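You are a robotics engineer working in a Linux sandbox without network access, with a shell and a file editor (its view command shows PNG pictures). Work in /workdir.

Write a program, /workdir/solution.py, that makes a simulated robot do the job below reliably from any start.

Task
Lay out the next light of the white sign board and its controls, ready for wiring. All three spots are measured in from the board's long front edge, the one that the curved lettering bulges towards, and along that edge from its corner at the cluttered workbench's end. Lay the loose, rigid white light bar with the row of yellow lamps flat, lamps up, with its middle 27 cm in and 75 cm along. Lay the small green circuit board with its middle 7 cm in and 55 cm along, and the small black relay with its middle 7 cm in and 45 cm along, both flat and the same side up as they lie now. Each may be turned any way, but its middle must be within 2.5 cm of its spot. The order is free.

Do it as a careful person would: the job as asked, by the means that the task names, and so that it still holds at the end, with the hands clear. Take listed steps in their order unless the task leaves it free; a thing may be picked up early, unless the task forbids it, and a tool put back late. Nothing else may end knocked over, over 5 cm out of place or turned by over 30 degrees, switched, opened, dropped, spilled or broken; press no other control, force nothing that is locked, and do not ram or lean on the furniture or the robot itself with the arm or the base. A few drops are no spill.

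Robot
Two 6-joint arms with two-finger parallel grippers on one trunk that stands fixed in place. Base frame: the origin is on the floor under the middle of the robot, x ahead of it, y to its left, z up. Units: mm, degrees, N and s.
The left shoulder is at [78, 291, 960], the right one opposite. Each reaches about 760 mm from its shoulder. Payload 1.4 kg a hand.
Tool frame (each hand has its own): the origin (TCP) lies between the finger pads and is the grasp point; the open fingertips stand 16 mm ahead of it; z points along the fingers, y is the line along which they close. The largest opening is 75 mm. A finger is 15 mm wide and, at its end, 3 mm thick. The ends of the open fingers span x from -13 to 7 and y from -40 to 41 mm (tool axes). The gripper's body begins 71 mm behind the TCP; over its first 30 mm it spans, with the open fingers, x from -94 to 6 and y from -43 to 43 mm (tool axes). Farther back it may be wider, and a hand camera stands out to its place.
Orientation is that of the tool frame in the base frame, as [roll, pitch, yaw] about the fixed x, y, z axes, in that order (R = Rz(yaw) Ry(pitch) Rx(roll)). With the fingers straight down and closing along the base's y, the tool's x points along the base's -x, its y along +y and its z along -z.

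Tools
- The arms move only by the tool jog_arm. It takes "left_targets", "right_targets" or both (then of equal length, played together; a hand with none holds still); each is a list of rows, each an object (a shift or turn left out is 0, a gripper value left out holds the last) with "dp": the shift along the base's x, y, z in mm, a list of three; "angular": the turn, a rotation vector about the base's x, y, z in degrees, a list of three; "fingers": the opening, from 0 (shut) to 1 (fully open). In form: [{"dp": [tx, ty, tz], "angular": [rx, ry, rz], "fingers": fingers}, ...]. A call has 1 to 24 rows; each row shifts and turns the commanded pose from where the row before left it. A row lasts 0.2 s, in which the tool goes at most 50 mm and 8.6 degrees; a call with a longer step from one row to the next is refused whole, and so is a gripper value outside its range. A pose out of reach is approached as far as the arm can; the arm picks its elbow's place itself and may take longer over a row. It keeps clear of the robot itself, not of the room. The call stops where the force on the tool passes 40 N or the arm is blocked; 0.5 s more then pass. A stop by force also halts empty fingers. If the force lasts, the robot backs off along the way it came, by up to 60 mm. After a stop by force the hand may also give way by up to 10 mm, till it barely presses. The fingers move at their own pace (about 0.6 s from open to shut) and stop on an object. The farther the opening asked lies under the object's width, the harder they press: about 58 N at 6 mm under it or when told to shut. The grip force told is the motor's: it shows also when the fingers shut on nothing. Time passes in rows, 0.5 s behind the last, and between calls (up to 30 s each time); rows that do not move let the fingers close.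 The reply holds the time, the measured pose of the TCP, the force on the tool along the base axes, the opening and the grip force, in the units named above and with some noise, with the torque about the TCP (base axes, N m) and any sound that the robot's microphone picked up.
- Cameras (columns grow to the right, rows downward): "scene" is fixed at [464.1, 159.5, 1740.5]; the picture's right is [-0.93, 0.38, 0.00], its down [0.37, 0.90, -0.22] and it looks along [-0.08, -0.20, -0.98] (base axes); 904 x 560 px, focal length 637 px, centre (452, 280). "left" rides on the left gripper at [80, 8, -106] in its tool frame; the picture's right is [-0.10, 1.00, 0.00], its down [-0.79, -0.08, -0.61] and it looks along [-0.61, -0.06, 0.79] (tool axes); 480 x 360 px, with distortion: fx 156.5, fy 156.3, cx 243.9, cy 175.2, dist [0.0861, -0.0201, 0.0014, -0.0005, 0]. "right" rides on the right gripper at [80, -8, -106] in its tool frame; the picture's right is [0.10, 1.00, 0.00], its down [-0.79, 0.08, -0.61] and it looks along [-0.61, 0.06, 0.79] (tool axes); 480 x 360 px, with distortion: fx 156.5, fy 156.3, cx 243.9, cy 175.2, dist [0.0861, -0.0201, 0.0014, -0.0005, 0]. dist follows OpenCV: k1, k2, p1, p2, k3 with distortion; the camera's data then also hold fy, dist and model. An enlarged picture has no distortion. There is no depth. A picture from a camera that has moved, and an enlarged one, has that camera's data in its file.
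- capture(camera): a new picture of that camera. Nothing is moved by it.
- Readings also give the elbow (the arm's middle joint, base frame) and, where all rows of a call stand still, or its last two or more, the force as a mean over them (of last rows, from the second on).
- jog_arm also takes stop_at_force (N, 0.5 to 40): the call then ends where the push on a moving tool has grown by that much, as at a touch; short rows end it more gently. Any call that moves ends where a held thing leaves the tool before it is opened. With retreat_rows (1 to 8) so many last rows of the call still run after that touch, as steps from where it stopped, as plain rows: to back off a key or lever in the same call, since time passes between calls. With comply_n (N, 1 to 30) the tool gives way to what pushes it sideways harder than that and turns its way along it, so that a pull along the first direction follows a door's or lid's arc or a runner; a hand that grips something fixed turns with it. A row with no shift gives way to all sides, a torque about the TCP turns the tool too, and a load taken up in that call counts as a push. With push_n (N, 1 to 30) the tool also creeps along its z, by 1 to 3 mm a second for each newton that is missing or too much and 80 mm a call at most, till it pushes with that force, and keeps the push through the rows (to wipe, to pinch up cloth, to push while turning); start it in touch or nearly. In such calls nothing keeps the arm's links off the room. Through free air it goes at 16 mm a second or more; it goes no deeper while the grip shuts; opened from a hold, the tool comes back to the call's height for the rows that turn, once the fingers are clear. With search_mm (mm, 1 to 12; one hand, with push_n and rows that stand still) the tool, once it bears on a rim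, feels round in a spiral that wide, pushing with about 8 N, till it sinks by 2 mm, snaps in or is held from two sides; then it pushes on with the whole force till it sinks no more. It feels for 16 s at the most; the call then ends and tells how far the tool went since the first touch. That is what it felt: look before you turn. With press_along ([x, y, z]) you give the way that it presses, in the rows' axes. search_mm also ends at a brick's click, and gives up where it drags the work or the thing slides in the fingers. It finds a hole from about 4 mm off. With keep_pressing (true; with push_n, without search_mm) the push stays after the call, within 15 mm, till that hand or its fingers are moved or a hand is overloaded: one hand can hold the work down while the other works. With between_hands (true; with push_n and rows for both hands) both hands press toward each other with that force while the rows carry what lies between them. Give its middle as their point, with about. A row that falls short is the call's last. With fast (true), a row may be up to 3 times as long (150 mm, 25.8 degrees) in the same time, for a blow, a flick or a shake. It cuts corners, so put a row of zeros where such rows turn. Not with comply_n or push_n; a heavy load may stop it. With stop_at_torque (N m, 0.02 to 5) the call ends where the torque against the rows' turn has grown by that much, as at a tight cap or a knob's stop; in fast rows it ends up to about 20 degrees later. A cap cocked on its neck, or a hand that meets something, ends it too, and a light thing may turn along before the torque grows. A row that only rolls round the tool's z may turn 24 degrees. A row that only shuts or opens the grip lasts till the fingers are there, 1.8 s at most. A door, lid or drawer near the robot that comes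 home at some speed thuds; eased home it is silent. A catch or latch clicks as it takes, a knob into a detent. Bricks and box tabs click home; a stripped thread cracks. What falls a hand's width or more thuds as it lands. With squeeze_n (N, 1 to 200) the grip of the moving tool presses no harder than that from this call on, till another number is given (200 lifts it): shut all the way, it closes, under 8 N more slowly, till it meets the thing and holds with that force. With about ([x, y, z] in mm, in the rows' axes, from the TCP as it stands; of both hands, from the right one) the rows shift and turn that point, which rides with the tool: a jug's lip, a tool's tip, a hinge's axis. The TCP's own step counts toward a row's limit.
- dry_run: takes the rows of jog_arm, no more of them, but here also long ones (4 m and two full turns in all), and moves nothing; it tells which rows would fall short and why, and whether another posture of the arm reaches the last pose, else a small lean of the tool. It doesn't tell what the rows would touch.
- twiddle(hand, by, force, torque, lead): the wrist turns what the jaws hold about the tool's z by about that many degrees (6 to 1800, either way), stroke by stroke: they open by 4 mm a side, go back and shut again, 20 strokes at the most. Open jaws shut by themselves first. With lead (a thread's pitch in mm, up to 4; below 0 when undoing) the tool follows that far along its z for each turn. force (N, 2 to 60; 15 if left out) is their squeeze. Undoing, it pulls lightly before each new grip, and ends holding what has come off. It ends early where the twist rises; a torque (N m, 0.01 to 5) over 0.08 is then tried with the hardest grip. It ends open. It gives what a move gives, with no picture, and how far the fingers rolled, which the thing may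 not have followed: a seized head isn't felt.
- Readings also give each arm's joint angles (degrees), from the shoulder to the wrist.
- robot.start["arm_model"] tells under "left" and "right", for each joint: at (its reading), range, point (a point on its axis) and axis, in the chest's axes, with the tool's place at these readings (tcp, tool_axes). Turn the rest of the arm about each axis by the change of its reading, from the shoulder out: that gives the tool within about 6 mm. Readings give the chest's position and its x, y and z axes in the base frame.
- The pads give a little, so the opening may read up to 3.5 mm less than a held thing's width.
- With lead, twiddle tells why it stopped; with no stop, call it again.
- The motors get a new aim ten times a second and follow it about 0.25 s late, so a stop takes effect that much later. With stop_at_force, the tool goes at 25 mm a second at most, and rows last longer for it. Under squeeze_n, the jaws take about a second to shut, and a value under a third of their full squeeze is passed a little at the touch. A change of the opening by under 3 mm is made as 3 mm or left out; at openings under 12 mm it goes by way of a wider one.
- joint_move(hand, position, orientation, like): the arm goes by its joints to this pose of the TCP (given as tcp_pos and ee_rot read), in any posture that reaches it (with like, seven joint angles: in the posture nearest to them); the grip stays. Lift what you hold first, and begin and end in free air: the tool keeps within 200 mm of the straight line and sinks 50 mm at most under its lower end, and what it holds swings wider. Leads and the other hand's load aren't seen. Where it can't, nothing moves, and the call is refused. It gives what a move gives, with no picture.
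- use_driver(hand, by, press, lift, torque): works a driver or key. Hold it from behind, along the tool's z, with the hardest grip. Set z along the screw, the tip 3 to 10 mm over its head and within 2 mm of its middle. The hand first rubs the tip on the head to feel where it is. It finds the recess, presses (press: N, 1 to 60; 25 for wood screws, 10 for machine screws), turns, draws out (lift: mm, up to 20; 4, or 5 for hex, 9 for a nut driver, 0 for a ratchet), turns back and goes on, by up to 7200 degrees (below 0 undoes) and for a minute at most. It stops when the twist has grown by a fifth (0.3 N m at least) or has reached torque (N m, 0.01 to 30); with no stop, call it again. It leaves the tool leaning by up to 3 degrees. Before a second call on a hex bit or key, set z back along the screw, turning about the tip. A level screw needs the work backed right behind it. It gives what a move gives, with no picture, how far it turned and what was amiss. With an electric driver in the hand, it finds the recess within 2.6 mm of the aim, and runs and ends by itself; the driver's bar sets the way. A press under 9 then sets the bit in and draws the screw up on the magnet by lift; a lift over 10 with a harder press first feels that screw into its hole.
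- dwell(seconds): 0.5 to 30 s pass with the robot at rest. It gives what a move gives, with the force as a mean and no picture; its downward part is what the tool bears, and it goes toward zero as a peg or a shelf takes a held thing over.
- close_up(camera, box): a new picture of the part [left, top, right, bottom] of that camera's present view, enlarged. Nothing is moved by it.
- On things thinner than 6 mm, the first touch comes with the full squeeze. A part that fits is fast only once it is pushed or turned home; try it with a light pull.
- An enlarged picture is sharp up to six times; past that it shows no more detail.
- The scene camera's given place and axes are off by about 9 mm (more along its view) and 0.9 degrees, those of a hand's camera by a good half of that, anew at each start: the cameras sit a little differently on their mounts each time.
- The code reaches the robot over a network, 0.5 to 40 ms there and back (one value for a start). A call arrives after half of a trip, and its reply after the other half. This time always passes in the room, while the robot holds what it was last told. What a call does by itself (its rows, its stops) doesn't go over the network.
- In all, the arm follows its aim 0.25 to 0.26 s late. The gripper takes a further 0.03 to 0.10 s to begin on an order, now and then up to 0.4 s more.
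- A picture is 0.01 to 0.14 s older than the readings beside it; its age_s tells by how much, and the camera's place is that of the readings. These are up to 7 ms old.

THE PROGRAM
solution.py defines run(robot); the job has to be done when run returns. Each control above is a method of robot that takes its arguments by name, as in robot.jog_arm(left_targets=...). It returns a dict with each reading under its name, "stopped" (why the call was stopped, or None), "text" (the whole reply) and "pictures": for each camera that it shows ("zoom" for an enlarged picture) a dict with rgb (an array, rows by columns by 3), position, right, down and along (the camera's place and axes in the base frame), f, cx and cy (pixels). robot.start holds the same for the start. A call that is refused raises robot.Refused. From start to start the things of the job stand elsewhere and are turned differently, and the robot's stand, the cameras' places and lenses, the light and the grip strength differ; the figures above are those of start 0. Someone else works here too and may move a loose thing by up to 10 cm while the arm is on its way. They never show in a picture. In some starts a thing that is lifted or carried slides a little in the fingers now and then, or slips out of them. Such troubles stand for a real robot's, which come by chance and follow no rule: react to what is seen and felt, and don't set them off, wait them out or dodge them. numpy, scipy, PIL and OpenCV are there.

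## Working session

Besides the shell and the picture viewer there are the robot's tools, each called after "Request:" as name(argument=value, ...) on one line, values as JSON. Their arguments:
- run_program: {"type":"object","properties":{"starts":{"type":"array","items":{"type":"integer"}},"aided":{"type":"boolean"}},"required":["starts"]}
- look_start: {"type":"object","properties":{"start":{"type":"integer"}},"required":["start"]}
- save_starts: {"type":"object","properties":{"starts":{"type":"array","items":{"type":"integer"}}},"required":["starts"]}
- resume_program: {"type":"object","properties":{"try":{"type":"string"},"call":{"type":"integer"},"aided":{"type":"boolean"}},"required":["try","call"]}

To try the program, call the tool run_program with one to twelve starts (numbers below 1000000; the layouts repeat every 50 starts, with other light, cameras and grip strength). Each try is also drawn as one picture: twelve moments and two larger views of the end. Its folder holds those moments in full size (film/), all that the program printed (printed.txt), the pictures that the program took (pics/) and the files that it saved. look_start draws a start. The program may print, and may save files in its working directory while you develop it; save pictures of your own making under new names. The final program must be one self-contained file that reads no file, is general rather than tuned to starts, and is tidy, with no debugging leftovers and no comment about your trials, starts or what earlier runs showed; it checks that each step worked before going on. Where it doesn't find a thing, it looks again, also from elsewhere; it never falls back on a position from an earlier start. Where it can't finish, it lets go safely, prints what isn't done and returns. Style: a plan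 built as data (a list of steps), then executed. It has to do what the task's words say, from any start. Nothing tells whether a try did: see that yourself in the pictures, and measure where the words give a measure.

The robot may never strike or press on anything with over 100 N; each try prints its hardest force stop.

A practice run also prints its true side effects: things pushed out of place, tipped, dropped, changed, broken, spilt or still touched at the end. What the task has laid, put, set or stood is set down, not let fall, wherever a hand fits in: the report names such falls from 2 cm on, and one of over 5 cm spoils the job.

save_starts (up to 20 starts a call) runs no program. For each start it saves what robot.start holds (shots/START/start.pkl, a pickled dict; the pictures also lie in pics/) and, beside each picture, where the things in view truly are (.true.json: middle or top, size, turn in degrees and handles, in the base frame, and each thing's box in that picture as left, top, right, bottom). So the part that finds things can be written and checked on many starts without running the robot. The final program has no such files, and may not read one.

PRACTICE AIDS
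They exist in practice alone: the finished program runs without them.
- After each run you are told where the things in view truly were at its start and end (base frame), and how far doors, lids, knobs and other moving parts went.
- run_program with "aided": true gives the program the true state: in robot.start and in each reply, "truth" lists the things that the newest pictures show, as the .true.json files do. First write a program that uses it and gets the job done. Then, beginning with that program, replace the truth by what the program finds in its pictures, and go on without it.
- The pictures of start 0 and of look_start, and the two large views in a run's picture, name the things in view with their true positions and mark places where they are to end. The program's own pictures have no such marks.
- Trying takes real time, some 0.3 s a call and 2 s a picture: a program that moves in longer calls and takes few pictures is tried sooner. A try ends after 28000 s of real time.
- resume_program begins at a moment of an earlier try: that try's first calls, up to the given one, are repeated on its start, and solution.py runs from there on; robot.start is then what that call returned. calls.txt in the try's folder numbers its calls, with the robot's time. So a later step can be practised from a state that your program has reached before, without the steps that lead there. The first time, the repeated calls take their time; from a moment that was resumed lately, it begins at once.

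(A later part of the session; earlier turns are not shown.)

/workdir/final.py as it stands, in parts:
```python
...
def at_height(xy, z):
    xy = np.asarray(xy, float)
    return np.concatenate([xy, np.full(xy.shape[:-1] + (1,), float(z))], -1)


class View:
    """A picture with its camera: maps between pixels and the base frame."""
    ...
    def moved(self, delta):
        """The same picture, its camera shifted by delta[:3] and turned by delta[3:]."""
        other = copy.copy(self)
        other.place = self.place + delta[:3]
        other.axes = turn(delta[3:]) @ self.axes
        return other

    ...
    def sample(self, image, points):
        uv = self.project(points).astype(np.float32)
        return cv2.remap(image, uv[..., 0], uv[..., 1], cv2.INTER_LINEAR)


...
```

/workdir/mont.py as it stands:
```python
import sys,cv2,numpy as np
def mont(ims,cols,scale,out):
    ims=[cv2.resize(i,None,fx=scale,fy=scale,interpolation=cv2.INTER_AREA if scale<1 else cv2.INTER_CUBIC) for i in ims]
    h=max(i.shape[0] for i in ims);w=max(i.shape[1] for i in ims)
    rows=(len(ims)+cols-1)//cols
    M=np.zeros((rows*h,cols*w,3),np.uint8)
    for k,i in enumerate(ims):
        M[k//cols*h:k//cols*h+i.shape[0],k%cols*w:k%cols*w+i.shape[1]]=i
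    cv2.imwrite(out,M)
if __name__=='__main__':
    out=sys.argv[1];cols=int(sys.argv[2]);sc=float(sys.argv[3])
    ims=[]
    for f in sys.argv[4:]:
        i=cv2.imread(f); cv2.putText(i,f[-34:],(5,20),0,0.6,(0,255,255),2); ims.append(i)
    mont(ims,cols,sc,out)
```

```bash
cd /workdir && cat src/e_plan.py src/f_job.py
```

```text
LEANS = range(10, 53, 3)  # past the last one the hand's camera would meet the board
LOOK_HEIGHT = 80
CARRY_HEIGHT = 32
FINGER_ROOM = 20  # how much wider than a thing the fingers open


class Stance(namedtuple("Stance", "arm xy yaw lean roll", defaults=[0])):
    """Where and how a hand's fingertips meet the board."""

    @property
    def tool(self):
        return tool_axes(self.yaw, self.lean, self.roll)

    def tip(self, z, height=0):
        """The fingertips at a height over the board; higher up they keep nearer to the arm's base."""
        inwards = -heading(bearing(self.xy - self.arm.base))
        return at_height(self.xy + inwards * 0.4 * max(0, height - 12), z + height)

    def reachable(self, z, spare=0):
        return all(self.arm.reaches(self.tip(z, height), self.tool, spare) for height in (0, LOOK_HEIGHT))

    def footprint(self, opening):
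        """Points that the fingers sweep, and that the camera covers where it hangs low."""
        ahead, across = heading(self.yaw), heading(self.yaw + 90)
        points = [self.xy + a * ahead + b * across for a in (-6, 4, 12)
                  for b in np.linspace(-1, 1, 7) * (opening / 2 + 5)]
        camera = self.tool @ self.arm.tool_in_camera.T @ -self.arm.read_tip_in_camera
        if camera[2] < 38:
            points += [self.xy + camera[:2] + 14 * heading(angle) for angle in range(0, 360, 60)]
        return np.array(points)


class Clutter:
    """What lies on the board besides one thing: obstacles, and the low strip along the lettering."""

    def __init__(self, chart, board, poses, thing):
        self.chart = chart
        on_board = chart.seen & ((chart.xy - board.corner) @ board.inward > 6)
        solid = cv2.morphologyEx(((chart.light < 0.55) | (chart.warm > 0.15)).astype(np.uint8), cv2.MORPH_OPEN, disc(7))
        taken = ((solid > 0) | (blur(chart.blue, 1) > 0.25)) & on_board
        rough = (np.abs(chart.light - blur(chart.light, 3)) > 0.13) & on_board
        if thing in poses:
            own = chart.region(outline(poses[thing], thing.size[0] + 12, thing.size[1] + 16))
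            taken, rough = taken & ~own, rough & ~own
        for other, pose in poses.items():
            if other is not thing:
                taken |= chart.region(outline(pose, other.size[0] + 4, other.size[1] + 4))
        self.free, self.smooth = (cv2.distanceTransform((~mask).astype(np.uint8), cv2.DIST_L2, 3) * chart.step
                                  for mask in (taken, rough))

    def lookup(self, image, points):
        columns, rows = np.clip(self.chart.to_pixels(points), 0, np.array(image.shape[::-1]) - 1).T
        return image[rows, columns]

    def room(self, points):
        return self.lookup(self.free, points).min()

    def cost(self, points, margin):
        return (150 * max(0, 1 - self.room(points) / margin)
                + 15 * min(1, 4 * (self.lookup(self.smooth, points) < 4).mean()))


def covered(thing, pose):
    """Points spread over the place that a thing takes up."""
    length, width = thing.size[:2]
    return np.array([pose.xy + a * heading(pose.yaw) + b * heading(pose.yaw + 90)
                     for a in np.linspace(-length / 2, length / 2, length // 6 + 1) for b in (-width / 2, 0, width / 2)])


Grip = namedtuple("Grip", "cost yaw behind width opening")
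Move = namedtuple("Move", "cost thing pose pick place grip target")


def grips(thing, pose):
    """Ways to pinch a thing: the hand's yaw, and how far the fingertips stay behind its middle."""
    length, width = thing.size[:2]
    if thing is BAR:
        return [Grip(0.4 * behind, pose.yaw + quarter, behind, width, width + FINGER_ROOM)
                for quarter in (0, 180) for behind in (0, 25, 50, 75)]
    terminals = 12 if thing is RELAY else 0
    sides = ((0, width, width + terminals, terminals), (90, length, length, 8 - terminals / 1.5))
    return [Grip(penalty + 0.8 * abs(askew), pose.yaw + quarter + half + askew, 0, across,
                 extent / np.cos(np.radians(askew)) + FINGER_ROOM)
            for quarter, across, extent, penalty in sides for half in (0, 180) for askew in (0, -10, 10, -20, 20)]


def least_lean(arm, xy, yaw, z, spare):
    """The most upright stance that reaches, by bisection; a greater lean reaches farther."""
    if abs(wrap(yaw - bearing(xy - arm.base))) > 112:
        return None
    stances = [Stance(arm, xy, yaw, lean) for lean in LEANS]
    stretch = [np.linalg.norm(wrist_of(stance, z) - arm.kinematics.points[1]) for stance in stances]
    for stance, length in zip(stances, stretch):
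        if length < arm.kinematics.length + 25 and stance.reachable(z, spare):
            return stance
    return None


def wrist_of(stance, z):
    """Roughly where the wrist is; a quick test before the exact one."""
    model = stance.arm.kinematics
    return stance.tip(z) + stance.tool @ model.tool.T @ (model.points[3] - model.tip)


def best_move(arms, thing, pose, target, clutter, z, failed):
    """The cheapest way for one arm to pinch the thing and set it down at the target, or None."""
    best = None
    for arm in arms:
        places = {}
        for grip in sorted(grips(thing, pose)):
            pick = least_lean(arm, pose.xy - grip.behind * heading(grip.yaw), grip.yaw, z, 4)
            if pick is None:
                continue
            tried = sum(arm is old.arm and abs(wrap(grip.yaw - old.yaw)) < 25 for old in failed)
            for swivel in (0, -15, 15, -30, 30, -45, 45):
                yaw = bearing(target - arm.base) + swivel
                if (swivel, grip.behind) not in places:
                    places[swivel, grip.behind] = least_lean(arm, target - grip.behind * heading(yaw), yaw, z, 4)
                place = places[swivel, grip.behind]
                if place is None:
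                    continue
                lean = max(pick.lean, place.lean)
                both = pick._replace(lean=lean), place._replace(lean=lean)
                laid = Pose(target, pose.yaw + yaw - grip.yaw)
                cost = (grip.cost + lean + 0.05 * abs(swivel) + 25 * tried
                        + 0.05 * abs(wrap(grip.yaw - bearing(pose.xy - arm.base)))
                        + sum(clutter.cost(stance.footprint(grip.opening), 6) for stance in both)
                        + clutter.cost(covered(thing, laid), 20))
                if (best is None or cost < best.cost) and all(stance.reachable(z) for stance in both):
                    best = Move(cost, thing, pose, *both, grip, laid)
    return best


TOLERANCE = 25  # the task's
CLOSE_ENOUGH = 9  # leaves the rest of the tolerance to the measuring
SQUEEZE = 20
ROUNDS = 16

# Hand poses as (x, y, yaw, lean); the right hand's look at the corner, all at the lettering.
VIEWPOINTS = {"right": [(370, -450, -22, 15), (400, -320, 0, 14), (420, -110, 25, 20)],
              "left": [(410, 330, -10, 14), (430, 210, -18, 18), (430, 80, -28, 24)]}
MORE_VIEWPOINTS = {"right": [(310, -540, -42, 15), (450, -420, -20, 24), (330, -200, 20, 10)],
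                   "left": [(330, 200, -20, 10), (470, 300, 0, 22), (380, 440, 15, 14)]}
PARKING = {"right": (230, -520, -35, 10), "left": (230, 520, 35, 10)}

Step = namedtuple("Step", "action arguments")


def step(action, *arguments):
    return Step(action, arguments)


def execute(job, plan):
    for action, arguments in plan:
        action(job, *arguments)


class Job:
    """What is known of the board and the things, and the steps that plans are made of."""

    def __init__(self, robot):
        self.robot = robot
        self.arms = [Arm(robot, "left"), Arm(robot, "right")]
        self.travel_height = min(arm.pose()[0][2] for arm in self.arms)
        self.views = {arm: [] for arm in self.arms}
        self.scene_error = np.zeros(6)
        self.scene = self.chart = self.board = None
        self.poses, self.expected = {}, {}
        self.failed = {thing: [] for thing in THINGS}

    def picture(self, camera):
        return MarkedView(self.robot.capture(camera=camera)["pictures"][camera])

    def go_to(self, arm, viewpoint, rise=0):
        x, y, yaw, lean = viewpoint
        tip, tool = np.array([x, y, self.travel_height + rise]), tool_axes(yaw, lean)
        arm.glide(tip, tool, swing=True)
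        arm.settle(tip, tool, 12, 4)

    def park(self, arm):
        self.go_to(arm, PARKING[arm.side])

    def take_views(self, arm, viewpoints):
        arm.set_opening(50)
        for viewpoint in viewpoints[arm.side]:
            self.go_to(arm, viewpoint, 40)
            self.views[arm].append(self.picture(arm.side))
        self.park(arm)

    def measure_board(self):
        """Calibrate the cameras against each other, and find the front edge and its corner."""
        if not all([arm.find_fingertips(self.views[arm]) for arm in self.arms]):
            raise Trouble("the fingertips are not seen")
        scene = self.picture("scene")
        read = [(arm, view) for arm in self.arms for view in self.views[arm]]
        fit = adjust_cameras(scene, [view for _, view in read], board_height(scene, read[-1][1]))
        if fit is None:
            raise Trouble("the lettering is not recognised")
        self.scene_error, fitted, z = fit
        for (arm, view), true in zip(read, fitted):
            if true:
                arm.correct(view, true)
        self.board = find_board([scene.moved(self.scene_error)] + [view for view in fitted if view], z)
        if self.board is None:
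            raise Trouble("the board's corner is not found")

    def spot(self, thing):
        return self.board.corner + thing.inward * self.board.inward + thing.along * self.board.along

    def off_spot(self, thing):
        return np.linalg.norm(self.poses[thing].xy - self.spot(thing)) if thing in self.poses else np.inf

    def locate_hand(self, arm):
        """A hand picture placed by the board's marks, which also corrects the arm; or None."""
        read = self.picture(arm.side)
        true, matches, good = register(read, self.scene, self.board.z, SEARCH_SPREAD)
        if good < max(15, 0.6 * len(matches.pixels)):
            return None
        arm.correct(read, true)
        return true

    def find_things(self):
        self.scene = self.picture("scene").moved(self.scene_error)
        self.chart = Chart(self.scene, self.board.z, *WORK_AREA)
        found = {thing: find(self.chart, thing) for thing in THINGS}
        self.poses = {thing: pose for thing, pose in found.items() if pose}

    def hover(self, stance, height):
        tip = stance.tip(self.board.z, height)
        stance.arm.glide(tip, stance.tool, swing=True)
        stance.arm.settle(tip, stance.tool, 5, 1.5)

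    def open_fingers(self, arm, width):
        arm.set_opening(width)

    def check_aim(self, stance, thing, pose):
        """Correct the arm by a picture, and make sure that the thing still lies as planned."""
        view = self.locate_hand(stance.arm)
        if view is None:
            raise Trouble(f"the {stance.arm.side} hand's camera loses the board's marks")
        reach = thing.size[0] / 2 + 40
        seen = find(Chart(view, self.board.z, pose.xy - reach, pose.xy + reach, 0.7), thing, pose)
        if seen is None or np.linalg.norm(seen.xy - pose.xy) > 5:
            raise Trouble(f"the {thing.name} is not where it was")
        if not stance.arm.reaches(stance.tip(self.board.z), stance.tool, -2):
            raise Trouble(f"the {thing.name} is farther than it seemed")

    def correct_arm(self, arm):
        self.locate_hand(arm)

    def descend(self, stance):
        """Bring the fingertips down onto the board at the stance."""
        arm, z = stance.arm, self.board.z
        arm.glide(stance.tip(z, 20), stance.tool, pace=12)
        arm.settle(stance.tip(z, 18), stance.tool, 3, 0.7)
        arm.glide(stance.tip(z, 8), stance.tool, pace=6)
        height = arm.touch_down(z)
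        if height > 6 and not arm.holding:
            raise Trouble(f"the {arm.side} hand stands on something")

    def pinch(self, move):
        arm = move.pick.arm
        self.failed[move.thing].append(move.pick)
        arm.jog([{"fingers": 0}] + [{}] * 3, squeeze_n=SQUEEZE)
        arm.holding = True
        self.check_hold(move)

    def check_hold(self, move):
        if not move.grip.width - 5 < move.pick.arm.opening < move.grip.opening - FINGER_ROOM + 4:
            raise Trouble(f"the {move.thing.name} is not in the fingers")

    def lift(self, move):
        arm, tip = move.pick.arm, move.pick.tip(self.board.z, CARRY_HEIGHT)
        arm.glide(tip, move.pick.tool, pace=8)
        arm.settle(tip, move.pick.tool, 6, 2)
        self.check_hold(move)

    def carry(self, move):
        arm, tip = move.pick.arm, move.place.tip(self.board.z, CARRY_HEIGHT)
        arm.glide(tip, move.place.tool, pace=20, swing=True, per_call=6)
        arm.settle(tip, move.place.tool, 6, 2)
        self.check_hold(move)

    def release(self, move):
        arm = move.pick.arm
        arm.set_opening(move.grip.opening)
        arm.holding = False
        self.failed[move.thing].clear()
        self.expected[move.thing] = move.target

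    def withdraw(self, arm):
        """Straight up from the board, then aside."""
        tip, tool = arm.pose()
        stance = Stance(arm, tip[:2], 0, 0)
        for height in (25, LOOK_HEIGHT):
            if arm.pose()[0][2] < self.board.z + height - 10:
                arm.glide(stance.tip(self.board.z, height), tool, pace=15)
        self.park(arm)

    def let_go(self, arm):
        """After trouble: set down whatever may be in the fingers, open them and move clear."""
        if arm.holding:
            tip, tool = arm.pose()
            if arm.opening > 3 and tip[2] > self.board.z + 3:
                arm.glide(at_height(tip[:2], self.board.z + 8), tool, pace=6)
                arm.touch_down(self.board.z)
            arm.set_opening(min(arm.opening + FINGER_ROOM, FULL_OPENING))
            arm.holding = False
        self.withdraw(arm)


def survey_plan(job, viewpoints):
    return ([step(Job.park, job.arms[0])]
            + [step(Job.take_views, arm, viewpoints) for arm in reversed(job.arms)]
            + [step(Job.measure_board)])


def carry_plan(move):
    arm = move.pick.arm
    return [step(Job.open_fingers, arm, move.grip.opening),
            step(Job.hover, move.pick, LOOK_HEIGHT),
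            step(Job.check_aim, move.pick, move.thing, move.pose),
            step(Job.hover, move.pick, 40),
            step(Job.check_aim, move.pick, move.thing, move.pose),
            step(Job.descend, move.pick),
            step(Job.pinch, move),
            step(Job.lift, move),
            step(Job.carry, move),
            step(Job.correct_arm, arm),
            step(Job.descend, move.place),
            step(Job.check_hold, move),
            step(Job.release, move),
            step(Job.withdraw, arm)]


def next_plan(job):
    for thing in THINGS:
        if thing in job.poses and job.off_spot(thing) > CLOSE_ENOUGH and len(job.failed[thing]) < 3:
            clutter = Clutter(job.chart, job.board, job.poses, thing)
            move = best_move(job.arms, thing, job.poses[thing], job.spot(thing), clutter, job.board.z, job.failed[thing])
            if move:
                return carry_plan(move), move.pick.arm
    return None, None


def run(robot):
    job = Job(robot)
    execute(job, survey_plan(job, VIEWPOINTS))
    for _ in range(8):
        job.find_things()
        plan, arm = next_plan(job)
        if plan is None:
            break
        try:
            execute(job, plan)
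        except Trouble as trouble:
            print(trouble)
            job.let_go(arm)
    for thing in THINGS:
        print(thing.name, round(job.off_spot(thing), 1))
```

Request:
run_program(starts=[0,4,14])

```text
start 0: the program ran to its end; ended at 171 s after 116 calls; force stops 0; side effects: none; picture: runs/005_start0/film.png
truly, at the start (base frame, mm): small green circuit board middle [590.0, -11.0, 824.0], turned 86.0 degrees; sign board top [740.0, 0.0, 820.0], turned -90.0 degrees; small black relay middle [493.0, -6.0, 824.0], turned -14.0 degrees; warm white light bar middle [387.0, 179.0, 823.0], turned -90.0 degrees; curled blue liner scrap middle [505.0, -319.0, 834.0], its own corners [[538.0, -392.0, 837.0], [535.0, -289.0, 829.0], [539.0, -287.0, 827.0], [538.0, -387.0, 837.0]], 66% lying open; self-adhesive light strip middle [633.0, -290.0, 829.0], its own corners [[602.0, -295.0, 821.0], [981.0, -155.0, 823.0], [981.0, -155.0, 829.0], [600.0, -300.0, 821.0]], 98% lying open; blue backing liner middle [635.0, -290.0, 829.0], its own corners [[562.0, -279.0, 826.0], [980.0, -154.0, 823.0], [980.0, -154.0, 829.0], [561.0, -283.0, 822.0]], 99% lying open
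truly, at the end (base frame, mm): small green circuit board middle [399.0, -57.0, 824.0], turned 127.0 degrees; sign board top [740.0, 0.0, 820.0], turned -90.0 degrees; small black relay middle [397.0, -162.0, 824.0], turned 22.0 degrees; warm white light bar middle [599.0, 138.0, 824.0], turned -31.0 degrees; curled blue liner scrap middle [505.0, -319.0, 834.0], its own corners [[538.0, -392.0, 837.0], [535.0, -289.0, 829.0], [539.0, -287.0, 827.0], [538.0, -387.0, 837.0]], 66% lying open
relay 0.9
circuit board 4.6
light bar 1.7

start 4: the program ran to its end; ended at 276 s after 187 calls; force stops 0; side effects: none; picture: runs/005_start4/film.png
truly, at the start (base frame, mm): small green circuit board middle [515.0, 103.0, 824.0], turned -24.0 degrees; sign board top [740.0, -50.0, 820.0], turned -90.0 degrees; small black relay middle [696.0, -58.0, 824.0], turned 117.0 degrees; warm white light bar middle [423.0, 234.0, 823.0], turned -90.0 degrees; curled blue liner scrap middle [505.0, -369.0, 834.0], its own corners [[538.0, -442.0, 837.0], [535.0, -339.0, 829.0], [539.0, -337.0, 827.0], [538.0, -437.0, 837.0]], 66% lying open; self-adhesive light strip middle [633.0, -340.0, 829.0], its own corners [[602.0, -345.0, 821.0], [981.0, -205.0, 823.0], [981.0, -205.0, 829.0], [600.0, -350.0, 821.0]], 98% lying open; blue backing liner middle [635.0, -340.0, 829.0], its own corners [[562.0, -329.0, 826.0], [980.0, -204.0, 823.0], [980.0, -204.0, 829.0], [561.0, -333.0, 822.0]], 99% lying open
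truly, at the end (base frame, mm): small green circuit board middle [402.0, -112.0, 824.0], turned 30.0 degrees; sign board top [740.0, -50.0, 820.0], turned -90.0 degrees; small black relay middle [397.0, -214.0, 824.0], turned 16.0 degrees; warm white light bar middle [596.0, 87.0, 824.0], turned -37.0 degrees; curled blue liner scrap middle [505.0, -369.0, 834.0], its own corners [[538.0, -442.0, 837.0], [535.0, -339.0, 829.0], [539.0, -337.0, 827.0], [538.0, -437.0, 837.0]], 66% lying open; self-adhesive light strip middle [633.0, -340.0, 829.0], its own corners [[602.0, -345.0, 821.0], [981.0, -205.0, 823.0], [981.0, -205.0, 829.0], [600.0, -350.0, 821.0]], 98% lying open; blue backing liner middle [635.0, -340.0, 829.0], its own corners [[562.0, -329.0, 826.0], [980.0, -204.0, 823.0], [980.0, -204.0, 829.0], [561.0, -333.0, 822.0]], 99% lying open
truly, parts that move: black smartphone side button slides from 0 (shut) to 1 (open) mm: -0 at the start, -0 to -0 on the way, -0 at the end
the relay is not where it was
the left arm stopped in row 6 (left hand): the held thing left the tool; the commanded pose is now the measured one
relay 0.8
circuit board 4.6
light bar 1.4

start 14: the program ran to its end; ended at 196 s after 128 calls; force stops 0; side effects: none; picture: runs/005_start14/film.png
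truly, at the start (base frame, mm): small green circuit board middle [527.0, -13.0, 824.0], turned 148.0 degrees; sign board top [740.0, 0.0, 820.0], turned -90.0 degrees; small black relay middle [585.0, 32.0, 824.0], turned 134.0 degrees; warm white light bar middle [367.0, 340.0, 823.0], turned -90.0 degrees; curled blue liner scrap middle [505.0, -319.0, 834.0], its own corners [[538.0, -392.0, 837.0], [535.0, -289.0, 829.0], [539.0, -287.0, 827.0], [538.0, -387.0, 837.0]], 66% lying open; self-adhesive light strip middle [633.0, -290.0, 829.0], its own corners [[602.0, -295.0, 821.0], [981.0, -155.0, 823.0], [981.0, -155.0, 829.0], [600.0, -300.0, 821.0]], 98% lying open; blue backing liner middle [635.0, -290.0, 829.0], its own corners [[562.0, -279.0, 826.0], [980.0, -154.0, 823.0], [980.0, -154.0, 829.0], [561.0, -283.0, 822.0]], 99% lying open
truly, at the end (base frame, mm): small green circuit board middle [397.0, -67.0, 824.0], turned 134.0 degrees; small black relay middle [397.0, -165.0, 824.0], turned 126.0 degrees; warm white light bar middle [599.0, 134.0, 824.0], turned 147.0 degrees; curled blue liner scrap middle [505.0, -319.0, 834.0], its own corners [[538.0, -392.0, 837.0], [535.0, -289.0, 829.0], [539.0, -287.0, 827.0], [538.0, -387.0, 837.0]], 66% lying open
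truly, parts that move: black smartphone side button slides from 0 (shut) to 1 (open) mm: -0 at the start, -0 to -0 on the way, -0 at the end
relay 0.8
circuit board 2.2
light bar inf
```

```bash
cd /workdir && cat runs/005_start4/trace.txt | cut -c1-220
```

```text
  1 park left
  9 take_views right 
 17 take_views left 
      reg 76/76
      reg 87/90
      reg 118/122
      reg 79/89
      reg 92/97
      reg 110/114
      reg 124/131
      reg 121/130
      reg 133/134
      reg 106/121
      reg 90/109
      reg 102/107
 18 measure_board Board(corner=array([ 311.8, -665.4]), inward=array([ 1., -0.]), along=array([0., 1.]), z=np.float64(821.8378033641181)) scene [-3.8  0.3 13.9  0.   0.4 -0.1] tips [array([  6.3,  -2.1, -12.4]), array([ 
19 THINGS [('relay', array([686. , -63.2]), 26, np.float64(337.0)), ('circuit board', array([506. ,  99.2]), 157, np.float64(246.2)), ('light bar', array([415. , 230.6]), 90, np.float64(228.0))]
 20 open_fingers right 51 | h 149.5 op 49.9 0.0
 23 hover right@[686.  -63.2] yaw 26 lean 46 roll 0 80 | err [-25.3   2.1  83.7] [-0.1 -0.6 -0. ] op 49.9 0.0
      reg 53/67
   TROUBLE the relay is not where it was
 24 check_aim right@[686.  -63.2] yaw 26 lean 46 roll 0 relay  | err [-26.    1.2  74.5] [ 0.3  0.  -0.4] op 49.9 0.0 shift [-12.  -12.1  -7.7] skew [-2.2  3.  -0.4]
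27 THINGS [('relay', array([685.9, -63.3]), 26, np.float64(336.9)), ('circuit board', array([506. ,  99.2]), 157, np.float64(246.2)), ('light bar', array([415. , 230.6]), 90, np.float64(228.0))]
 28 open_fingers right 51 | h 148.5 op 49.9 0.1
 31 hover right@[685.9 -63.3] yaw 26 lean 46 roll 0 80 | err [-25.9   1.4  83.9] [-0.3 -0.8  0.1] op 49.9 0.1
      reg 50/65
 32 check_aim right@[685.9 -63.3] yaw 26 lean 46 roll 0 relay  | err [-25.7   1.2  83.9] [-0.2 -0.8  0.1] op 49.9 0.1 shift [-11.8 -12.1  -7.7] skew [-2.1  3.  -0.4]
 35 hover right@[685.9 -63.3] yaw 26 lean 46 roll 0 40 | err [-10.2   1.1  37. ] [ 0.1  0.1 -0.1] op 49.9 0.0
      reg 49/66
 36 check_aim right@[685.9 -63.3] yaw 26 lean 46 roll 0 relay  | err [-11.6   1.1  35.6] [ 0.   0.3 -0.2] op 49.9 0.0 shift [-13.  -12.7  -9.1] skew [-2.2  3.1 -0.5]
 44 descend right@[685.9 -63.3] yaw 26 lean 46 roll 0 | err [1.7 1.2 0.3] [ 0.1 -0.2  0. ] op 49.9 0.0
 45 pinch relay | h 0.3 op 18.2 16.4
 47 lift relay | h 26.8 op 18.2 16.2
 51 carry relay | h 34.1 op 17.9 16.3
      reg 27/29
 52 correct_arm right | h 36.1 op 17.9 16.3 shift [-13.5  -6.8  -7.1] skew [-1.5  2.5  0.1]
 59 descend right@[ 385.6 -216. ] yaw 14 lean 46 roll 0 | err [10.1  0.1  0.9] [ 0.  -2.3 -0.1] op 17.9 16.6
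 59 check_hold relay | h 0.9 op 17.9 16.6
 60 release relay | h 1.9 op 51.0 0.1
 63 withdraw right | h 153.9 op 51.0 0.1
64 THINGS [('relay', array([ 396. , -213.3]), 13, np.float64(10.7)), ('circuit board', array([506.1,  99.2]), 157, np.float64(246.2)), ('light bar', array([415. , 230.6]), 90, np.float64(228.0))]
 65 open_fingers right 44 | h 153.8 op 43.9 0.1
 66 hover right@[ 396.  -213.3] yaw 103 lean 10 roll 0 80 | err [-2.9 28.6 80.7] [-0.1  0.  -0. ] op 43.9 0.0
      reg 110/118
 67 check_aim right@[ 396.  -213.3] yaw 103 lean 10 roll 0 relay  | err [-5.3 25.6 92.4] [-0.6  0.9  0.1] op 43.9 0.0 shift [-10.1  -8.4   4.7] skew [-2.3  1.8  0.1]
 68 hover right@[ 396.  -213.3] yaw 103 lean 10 roll 0 40 | err [-1.2  9.  43.7] [-0.2  0.5  0.1] op 43.9 0.1
      reg 97/107
 69 check_aim right@[ 396.  -213.3] yaw 103 lean 10 roll 0 relay  | err [-2.7  9.7 42.8] [0.  0.6 0.2] op 43.9 0.1 shift [-10.4 -10.    3.8] skew [-2.4  2.   0.2]
 74 descend right@[ 396.  -213.3] yaw 103 lean 10 roll 0 | err [ 0.6 -0.3  2.6] [-0.1 -0.   0.1] op 44.2 0.0
 75 pinch relay | h 2.4 op 23.1 16.4
 77 lift relay | h 27.5 op 23.1 16.0
 80 carry relay | h 32.8 op 23.1 16.3
      reg 62/62
 81 correct_arm right | h 31.8 op 23.1 16.3 shift [-13.9  -6.8   2.7] skew [-1.5  2.8  0.4]
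 88 descend right@[ 385.6 -216. ] yaw 14 lean 10 roll 0 | err [ 2.6 -1.1  1.7] [-0.2 -0.5 -0.1] op 23.1 16.4
 88 check_hold relay | h 1.7 op 23.1 16.4
 89 release relay | h 2.9 op 44.2 0.1
 92 withdraw right | h 147.0 op 44.2 0.1
93 THINGS [('relay', array([ 385. , -216.4]), 105, np.float64(0.7)), ('circuit board', array([506. ,  99.2]), 157, np.float64(246.2)), ('light bar', array([415. , 230.6]), 90, np.float64(228.0))]
 94 open_fingers left 40 | h 146.5 op 40.0 0.0
 95 hover left@[506.   99.2] yaw -23 lean 16 roll 0 80 | err [-26.7   2.1  82.1] [-0.2 -0.7 -0.2] op 40.0 0.2
      reg 126/131
 96 check_aim left@[506.   99.2] yaw -23 lean 16 roll 0 circuit board  | err [-24.7   1.2  83.3] [-0.2 -1.1 -0.2] op 40.0 0.2 shift [-10.9   0.3   2.3] skew [0.4 1.3 0.2]
 97 hover left@[506.   99.2] yaw -23 lean 16 roll 0 40 | err [-12.4   1.6  40.9] [0.1 0.5 0.1] op 40.0 0.0
      reg 126/130
 98 check_aim left@[506.   99.2] yaw -23 lean 16 roll 0 circuit board  | err [-13.1   2.6  41.1] [0.2 0.6 0.2] op 40.0 0.0 shift [-11.2   1.5   2.5] skew [0.6 1.4 0.3]
105 descend left@[506.   99.2] yaw -23 lean 16 roll 0 | err [ 2.1 -0.6  2.2] [-0.1 -0.1 -0.1] op 40.0 0.1
106 pinch circuit board | h 2.3 op 19.0 16.6
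108 lift circuit board | h 28.3 op 19.0 16.5
      ! 109 stopped in row 6 (left hand): the held thing left the tool; the commanded pose is now the measured one []
   TROUBLE the left arm stopped in row 6 (left hand): the held thing left the tool; the commanded pose is now the measured one
109 carry circuit board | h 41.9 op 10.4 0.1
120 THINGS [('relay', array([ 385. , -216.3]), 104, np.float64(0.7)), ('circuit board', array([469.3,  22.5]), 145, np.float64(161.4)), ('light bar', array([415. , 230.6]), 90, np.float64(228.0))]
121 open_fingers right 40 | h 148.3 op 39.5 0.2
123 hover right@[469.3  22.5] yaw -35 lean 19 roll 0 80 | err [ -8.8 -23.3  76.9] [-0.   0.3 -0.2] op 39.5 0.1
      reg 116/117
124 check_aim right@[469.3  22.5] yaw -35 lean 19 roll 0 circuit board  | err [ -2.9 -25.4  74. ] [-0.1 -1.1 -0.2] op 39.5 0.1 shift [-10.3 -11.9  -0.2] skew [-2.4  1.7  0.3]
127 hover right@[469.3  22.5] yaw -35 lean 19 roll 0 40 | err [ -2.9 -10.4  37.6] [-0.1  0.3 -0.1] op 39.5 0.0
      reg 112/116
128 check_aim right@[469.3  22.5] yaw -35 lean 19 roll 0 circuit board  | err [ -3.1 -12.1  38.5] [-0.4 -0.  -0. ] op 39.5 0.0 shift [-11.4 -13.3   0.7] skew [-2.8  1.7  0.4]
135 descend right@[469.3  22.5] yaw -35 lean 19 roll 0 | err [-0.7 -0.3  3.1] [-0.   0.3  0.1] op 39.5 0.1
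136 pinch circuit board | h 2.8 op 19.0 16.5
138 lift circuit board | h 31.9 op 19.0 16.9
140 carry circuit board | h 31.0 op 19.0 16.9
      reg 78/81
141 correct_arm right | h 30.7 op 19.0 16.9 shift [-11.2 -10.7   0.4] skew [-2.5  2.2  0. ]
149 descend right@[ 386.5 -116. ] yaw 29 lean 19 roll 0 | err [ 3.1 -0.9  1.8] [-0.1 -0.6 -0.1] op 19.0 16.7
149 check_hold circuit board | h 1.8 op 19.0 16.7
150 release circuit board | h 2.8 op 40.0 0.1
153 withdraw right | h 147.2 op 40.0 0.1
154 THINGS [('relay', array([ 385. , -216.5]), 104, np.float64(0.8)), ('circuit board', array([ 391., -115.]), 29, np.float64(4.6)), ('light bar', array([415. , 230.6]), 90, np.float64(228.0))]
155 open_fingers left 34 | h 148.5 op 34.1 0.1
156 hover left@[415.  230.6] yaw -90 lean 25 roll 0 80 | err [ -4.9 -25.2  80.6] [-0.1  0.6  0.5] op 34.1 0.0
      reg 73/82
157 check_aim left@[415.  230.6] yaw -90 lean 25 roll 0 light bar  | err [ -4.2 -24.6  80.9] [ 0.8 -0.3  1. ] op 34.1 0.0 shift [-10.6   0.7   2.8] skew [-0.3  0.6  0.8]
159 hover left@[415.  230.6] yaw -90 lean 25 roll 0 40 | err [-0.5 -9.9 41.2] [ 0.2 -0.3 -0.2] op 34.1 0.1
      reg 65/75
160 check_aim left@[415.  230.6] yaw -90 lean 25 roll 0 light bar  | err [-0.8 -8.8 42.5] [ 0.2 -0.2 -0.2] op 34.1 0.1 shift [-9.5  1.   4.1] skew [-0.2  0.7  0.8]
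166 descend left@[415.  230.6] yaw -90 lean 25 roll 0 | err [ 1.9 -0.8  1.9] [-0.1 -0.1  0.2] op 33.8 0.1
167 pinch light bar | h 1.7 op 13.3 16.6
169 lift light bar | h 27.1 op 13.0 16.0
172 carry light bar | h 30.4 op 13.0 16.7
      reg 73/81
173 correct_arm left | h 24.0 op 13.0 16.7 shift [-14.5   3.1  -2.3] skew [0.7 2.2 0.3]
181 descend left@[588.2  82.2] yaw -37 lean 25 roll 0 | err [-1.4 -0.9  0.7] [-0.1  0.3 -0.1] op 13.0 16.2
181 check_hold light bar | h 0.7 op 13.0 16.2
182 release light bar | h 3.8 op 34.1 0.0
186 withdraw left | h 147.7 op 34.1 0.0
187 THINGS [('relay', array([ 385. , -216.5]), 104, np.float64(0.8)), ('circuit board', array([ 391., -115.]), -151, np.float64(4.6)), ('light bar', array([586.8,  82. ]), 142, np.float64(1.4))]
cpu 34.671477549
```

View /workdir/runs/005_start4/film.png

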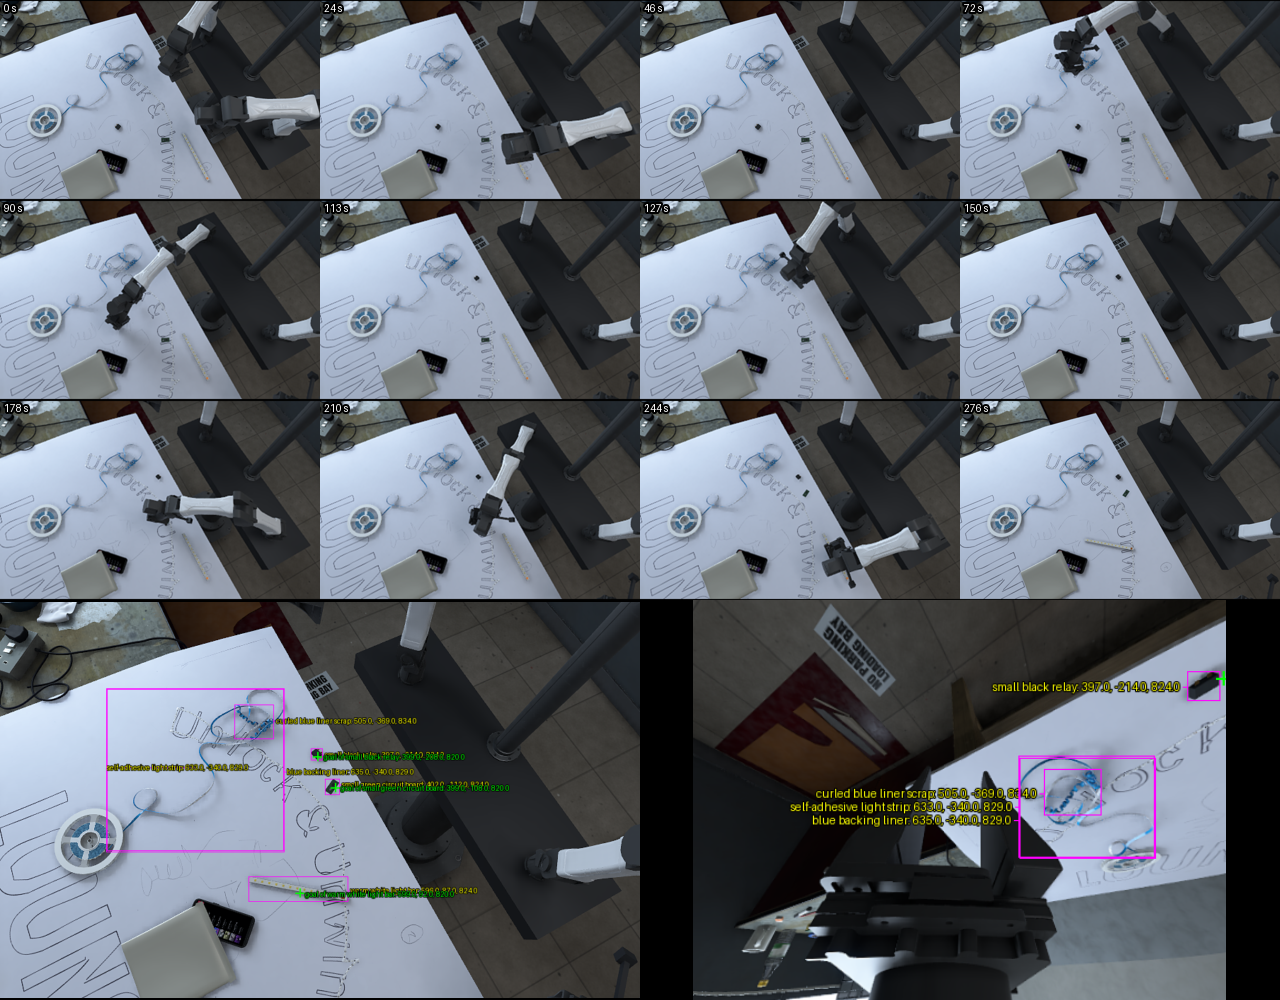

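```bash
cd /workdir && cat runs/005_start14/trace.txt | grep -v ' reg ' | cut -c1-200; ls runs/005_start14 runs/005_start14/film; cat dev.py
```

```text
  1 park left
  9 take_views right 
 17 take_views left 
 18 measure_board Board(corner=array([ 330.9, -616.8]), inward=array([1., 0.]), along=array([-0.,  1.]), z=np.float64(816.8455303774599)) scene [ -6.6  -7.5 -14.9   0.3   0.1   0.2] tips [array([-1.9,
19 THINGS [('relay', array([587.9,  28.6]), 43, np.float64(270.5)), ('circuit board', array([529.8, -16.2]), 148, np.float64(138.6)), ('light bar', array([370.4, 336.9]), 90, np.float64(307.4))]
 20 open_fingers left 44 | h 144.7 op 44.0 0.0
 25 hover left@[587.9  28.6] yaw -47 lean 28 roll 0 80 | err [-25.6  -9.7  77. ] [-0.1  0.2 -0.1] op 44.0 0.1
 26 check_aim left@[587.9  28.6] yaw -47 lean 28 roll 0 relay  | err [-27.4  -8.1  74.6] [ 0.1  0.2 -0.2] op 44.0 0.1 shift [ 0.5  4.1 -7. ] skew [0.8 2.4 0.4]
 29 hover left@[587.9  28.6] yaw -47 lean 28 roll 0 40 | err [-10.9  -4.7  37.6] [ 0.1  0.1 -0.1] op 44.0 0.1
 30 check_aim left@[587.9  28.6] yaw -47 lean 28 roll 0 relay  | err [-11.4  -3.7  38. ] [ 0.1  0.2 -0. ] op 44.0 0.1 shift [ 0.9  5.2 -6.6] skew [0.9 2.5 0.4]
 36 descend left@[587.9  28.6] yaw -47 lean 28 roll 0 | err [-2.  -0.6  1.9] [-0.1  0.3  0.1] op 44.0 0.1
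 37 pinch relay | h 2.0 op 22.9 15.9
 39 lift relay | h 34.6 op 22.9 16.1
 42 carry relay | h 32.0 op 22.9 15.9
 43 correct_arm left | h 26.1 op 22.9 15.9 shift [  4.6   8.8 -12.5] skew [2.3 1.8 0. ]
 52 descend left@[ 400.8 -166.8] yaw -54 lean 28 roll 0 | err [-0.1 -0.7 -0.2] [ 0.  -0.3  0.1] op 23.3 15.8
 52 check_hold relay | h -0.2 op 23.3 15.8
 53 release relay | h 0.7 op 44.0 0.1
 57 withdraw left | h 153.8 op 44.0 0.0
58 THINGS [('relay', array([ 400.4, -167.5]), 34, np.float64(0.8)), ('circuit board', array([529.8, -16.2]), 148, np.float64(138.6)), ('light bar', array([370.4, 336.9]), 90, np.float64(307.4))]
 59 open_fingers left 40 | h 153.6 op 40.0 0.0
 63 hover left@[529.8 -16.2] yaw -32 lean 22 roll 0 80 | err [-27.9   0.8  75.1] [0.2 0.6 0.1] op 40.0 0.0
 64 check_aim left@[529.8 -16.2] yaw -32 lean 22 roll 0 circuit board  | err [-28.3  -4.2  80.2] [-1.2  0.6  0.5] op 40.0 0.0 shift [ 1.6  4.8 -7.4] skew [1.1 2.5 0.4]
 66 hover left@[529.8 -16.2] yaw -32 lean 22 roll 0 40 | err [-11.2   0.3  39.4] [-0.1  0.1  0.1] op 40.0 0.1
 67 check_aim left@[529.8 -16.2] yaw -32 lean 22 roll 0 circuit board  | err [-11.5  -1.3  40.3] [-0.1  0.  -0.2] op 40.0 0.1 shift [ 0.5  3.5 -6.5] skew [1.  2.5 0.2]
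 77 descend left@[529.8 -16.2] yaw -32 lean 22 roll 0 | err [1.7 1.4 1.7] [-0.  -0.5  0.2] op 40.0 0.0
 78 pinch circuit board | h 2.0 op 19.2 15.7
 80 lift circuit board | h 29.1 op 19.2 16.5
 82 carry circuit board | h 31.7 op 19.2 16.3
 83 correct_arm left | h 30.5 op 19.2 16.3 shift [ 3.1  7.8 -7.7] skew [1.2 1.9 0.3]
 90 descend left@[400.8 -66.8] yaw -47 lean 22 roll 0 | err [ 5.8 -1.1  1.5] [-0.4 -0.8  0.1] op 19.2 15.9
 90 check_hold circuit board | h 1.5 op 19.2 15.9
 91 release circuit board | h 2.4 op 40.0 0.0
 95 withdraw left | h 154.6 op 40.3 0.0
96 THINGS [('relay', array([ 400.4, -167.5]), 34, np.float64(0.8)), ('circuit board', array([400.6, -69. ]), 133, np.float64(2.2)), ('light bar', array([370.4, 336.9]), 90, np.float64(307.4))]
 97 open_fingers left 34 | h 153.6 op 34.0 0.0
 98 hover left@[370.4 311.9] yaw 90 lean 16 roll 0 80 | err [-0.1 27.4 83. ] [-0.8  0.   0.2] op 34.0 0.0
 99 check_aim left@[370.4 311.9] yaw 90 lean 16 roll 0 light bar  | err [-10.5  28.4  88.4] [-1.8  2.9  0.7] op 34.0 0.0 shift [ 2.1 -2.6 -2.3] skew [-1.7  0.9  0.7]
100 hover left@[370.4 311.9] yaw 90 lean 16 roll 0 40 | err [-1.4 10.5 39.9] [-0.2  0.2  0.3] op 34.0 0.1
101 check_aim left@[370.4 311.9] yaw 90 lean 16 roll 0 light bar  | err [-1.5  9.6 40.5] [0.1 0.3 0.4] op 34.0 0.1 shift [ 2.9 -2.7 -1.7] skew [-1.8  1.1  0.9]
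107 descend left@[370.4 311.9] yaw 90 lean 16 roll 0 | err [-0.9  0.3  1.3] [ 0.2 -0.3 -0.1] op 34.0 0.0
108 pinch light bar | h 1.0 op 13.3 16.0
110 lift light bar | h 28.8 op 12.9 15.8
114 carry light bar | h 27.9 op 12.9 16.0
115 correct_arm left | h 26.0 op 12.9 16.0 shift [ 0.2  2.6 -3.6] skew [0.2 2.3 0.7]
122 descend left@[579.5 146.6] yaw -32 lean 16 roll 0 | err [0.1 0.9 2.6] [ 0.1 -0.8  0.2] op 12.9 15.9
122 check_hold light bar | h 2.6 op 12.9 15.9
123 release light bar | h 3.3 op 34.0 0.1
127 withdraw left | h 151.6 op 34.0 0.1
128 THINGS [('relay', array([ 400.4, -167.5]), 34, np.float64(0.8)), ('circuit board', array([400.5, -69. ]), 133, np.float64(2.2))]
cpu 26.710332392
runs/005_start14:
calls.txt
film
film.png
log.pkl
pics
printed.txt
solution.py
trace.txt

runs/005_start14/film:
00_0s.png
01_19s.png
02_32s.png
03_53s.png
04_71s.png
05_88s.png
06_98s.png
07_118s.png
08_139s.png
09_158s.png
10_177s.png
11_196s.png
import pickle,time,sys,glob,os
exec(''.join(open(f'/workdir/src/{n}.py').read() for n in['a_vision','b_things','c_board','d_arm','e_plan','f_job']))
from rect import truth
from mont import mont
np.set_printoptions(precision=1,suppress=True,linewidth=200)
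def V(p):
    return MarkedView(p)
def overlay(v,ref,z=820):
    w,u=warp_ink(v,ref,z)
    im=(np.stack([v.ink,w,w],-1)*-200+200).clip(0,255)*(0.6+0.2*u+0.2*v.usable)[...,None]
    return im.astype(np.uint8)
NM={BAR:'warm white light bar',CIRCUIT:'small green circuit board',RELAY:'small black relay'}
```

View /workdir/runs/005_start14/film.png

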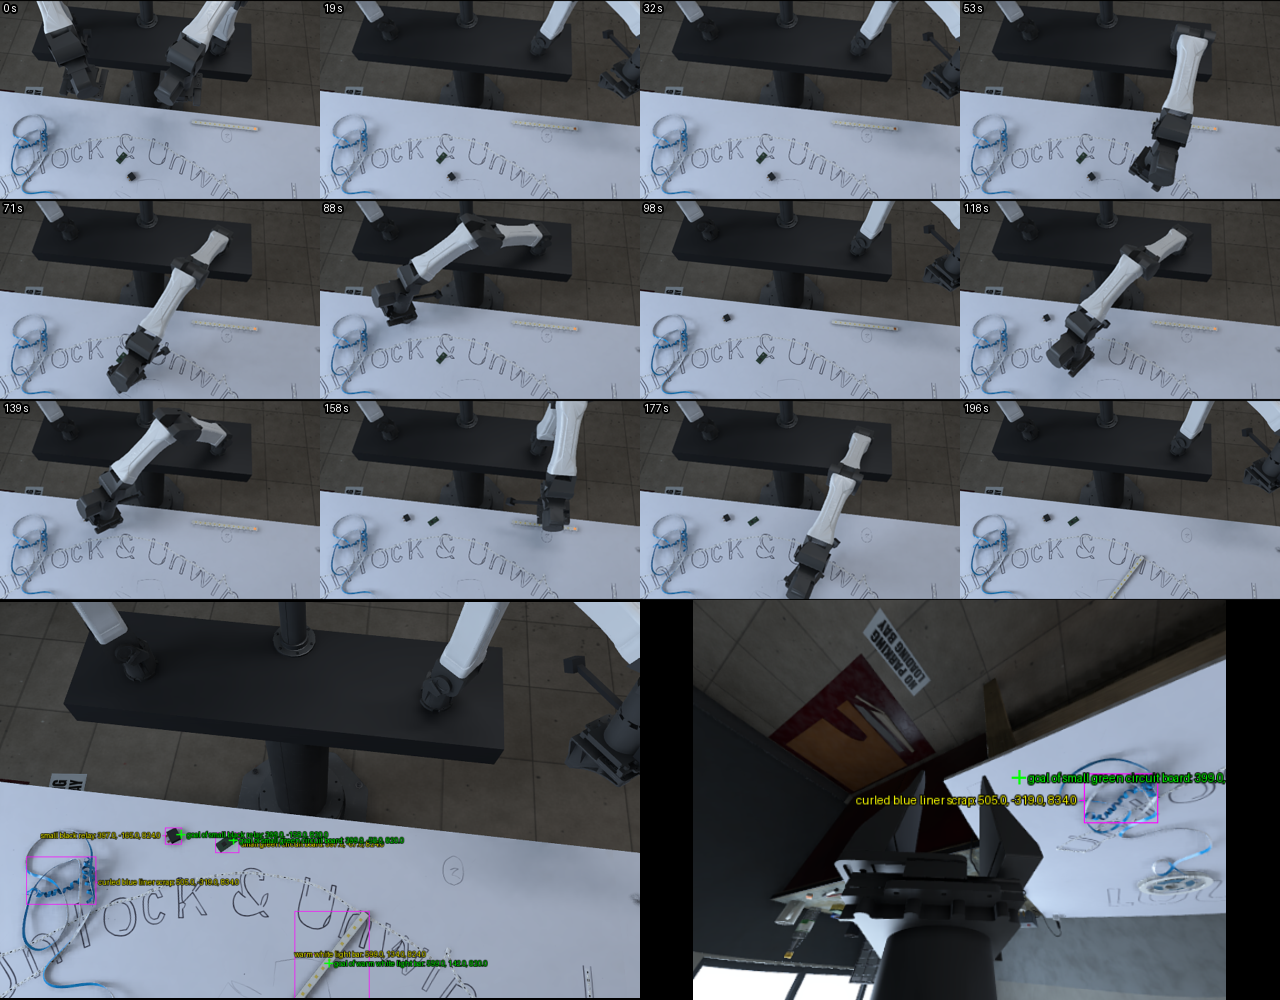

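```bash
cd /workdir && cat > t1.py <<'E'
from dev import *
log,start=pickle.load(open('runs/005_start0/log.pkl','rb'))
sc=[p for n,c,p in log if c=='scene']
v=View(sc[-1]); 
d=pickle.load(open('my/truecams.pkl','rb'))[0]
v=v.moved(np.array(d)[:6])
xs,ys=np.arange(800,320,-0.6),np.arange(420,-250,-0.6)
P=at_height(np.stack(np.meshgrid(xs,ys,indexing='ij'),-1),820)
im=v.sample(v.rgb,P)
cv2.imwrite('my/a.png',im[...,::-1])
log,start=pickle.load(open('runs/005_start4/log.pkl','rb'))
ims=[p['rgb'] for n,c,p in log if n in(24,36,52,173)]
cv2.imwrite('my/b.png',np.vstack([np.hstack(ims[:2]),np.hstack(ims[2:])])[...,::-1])
E
python3 t1.py
```

```text
(no output)
```

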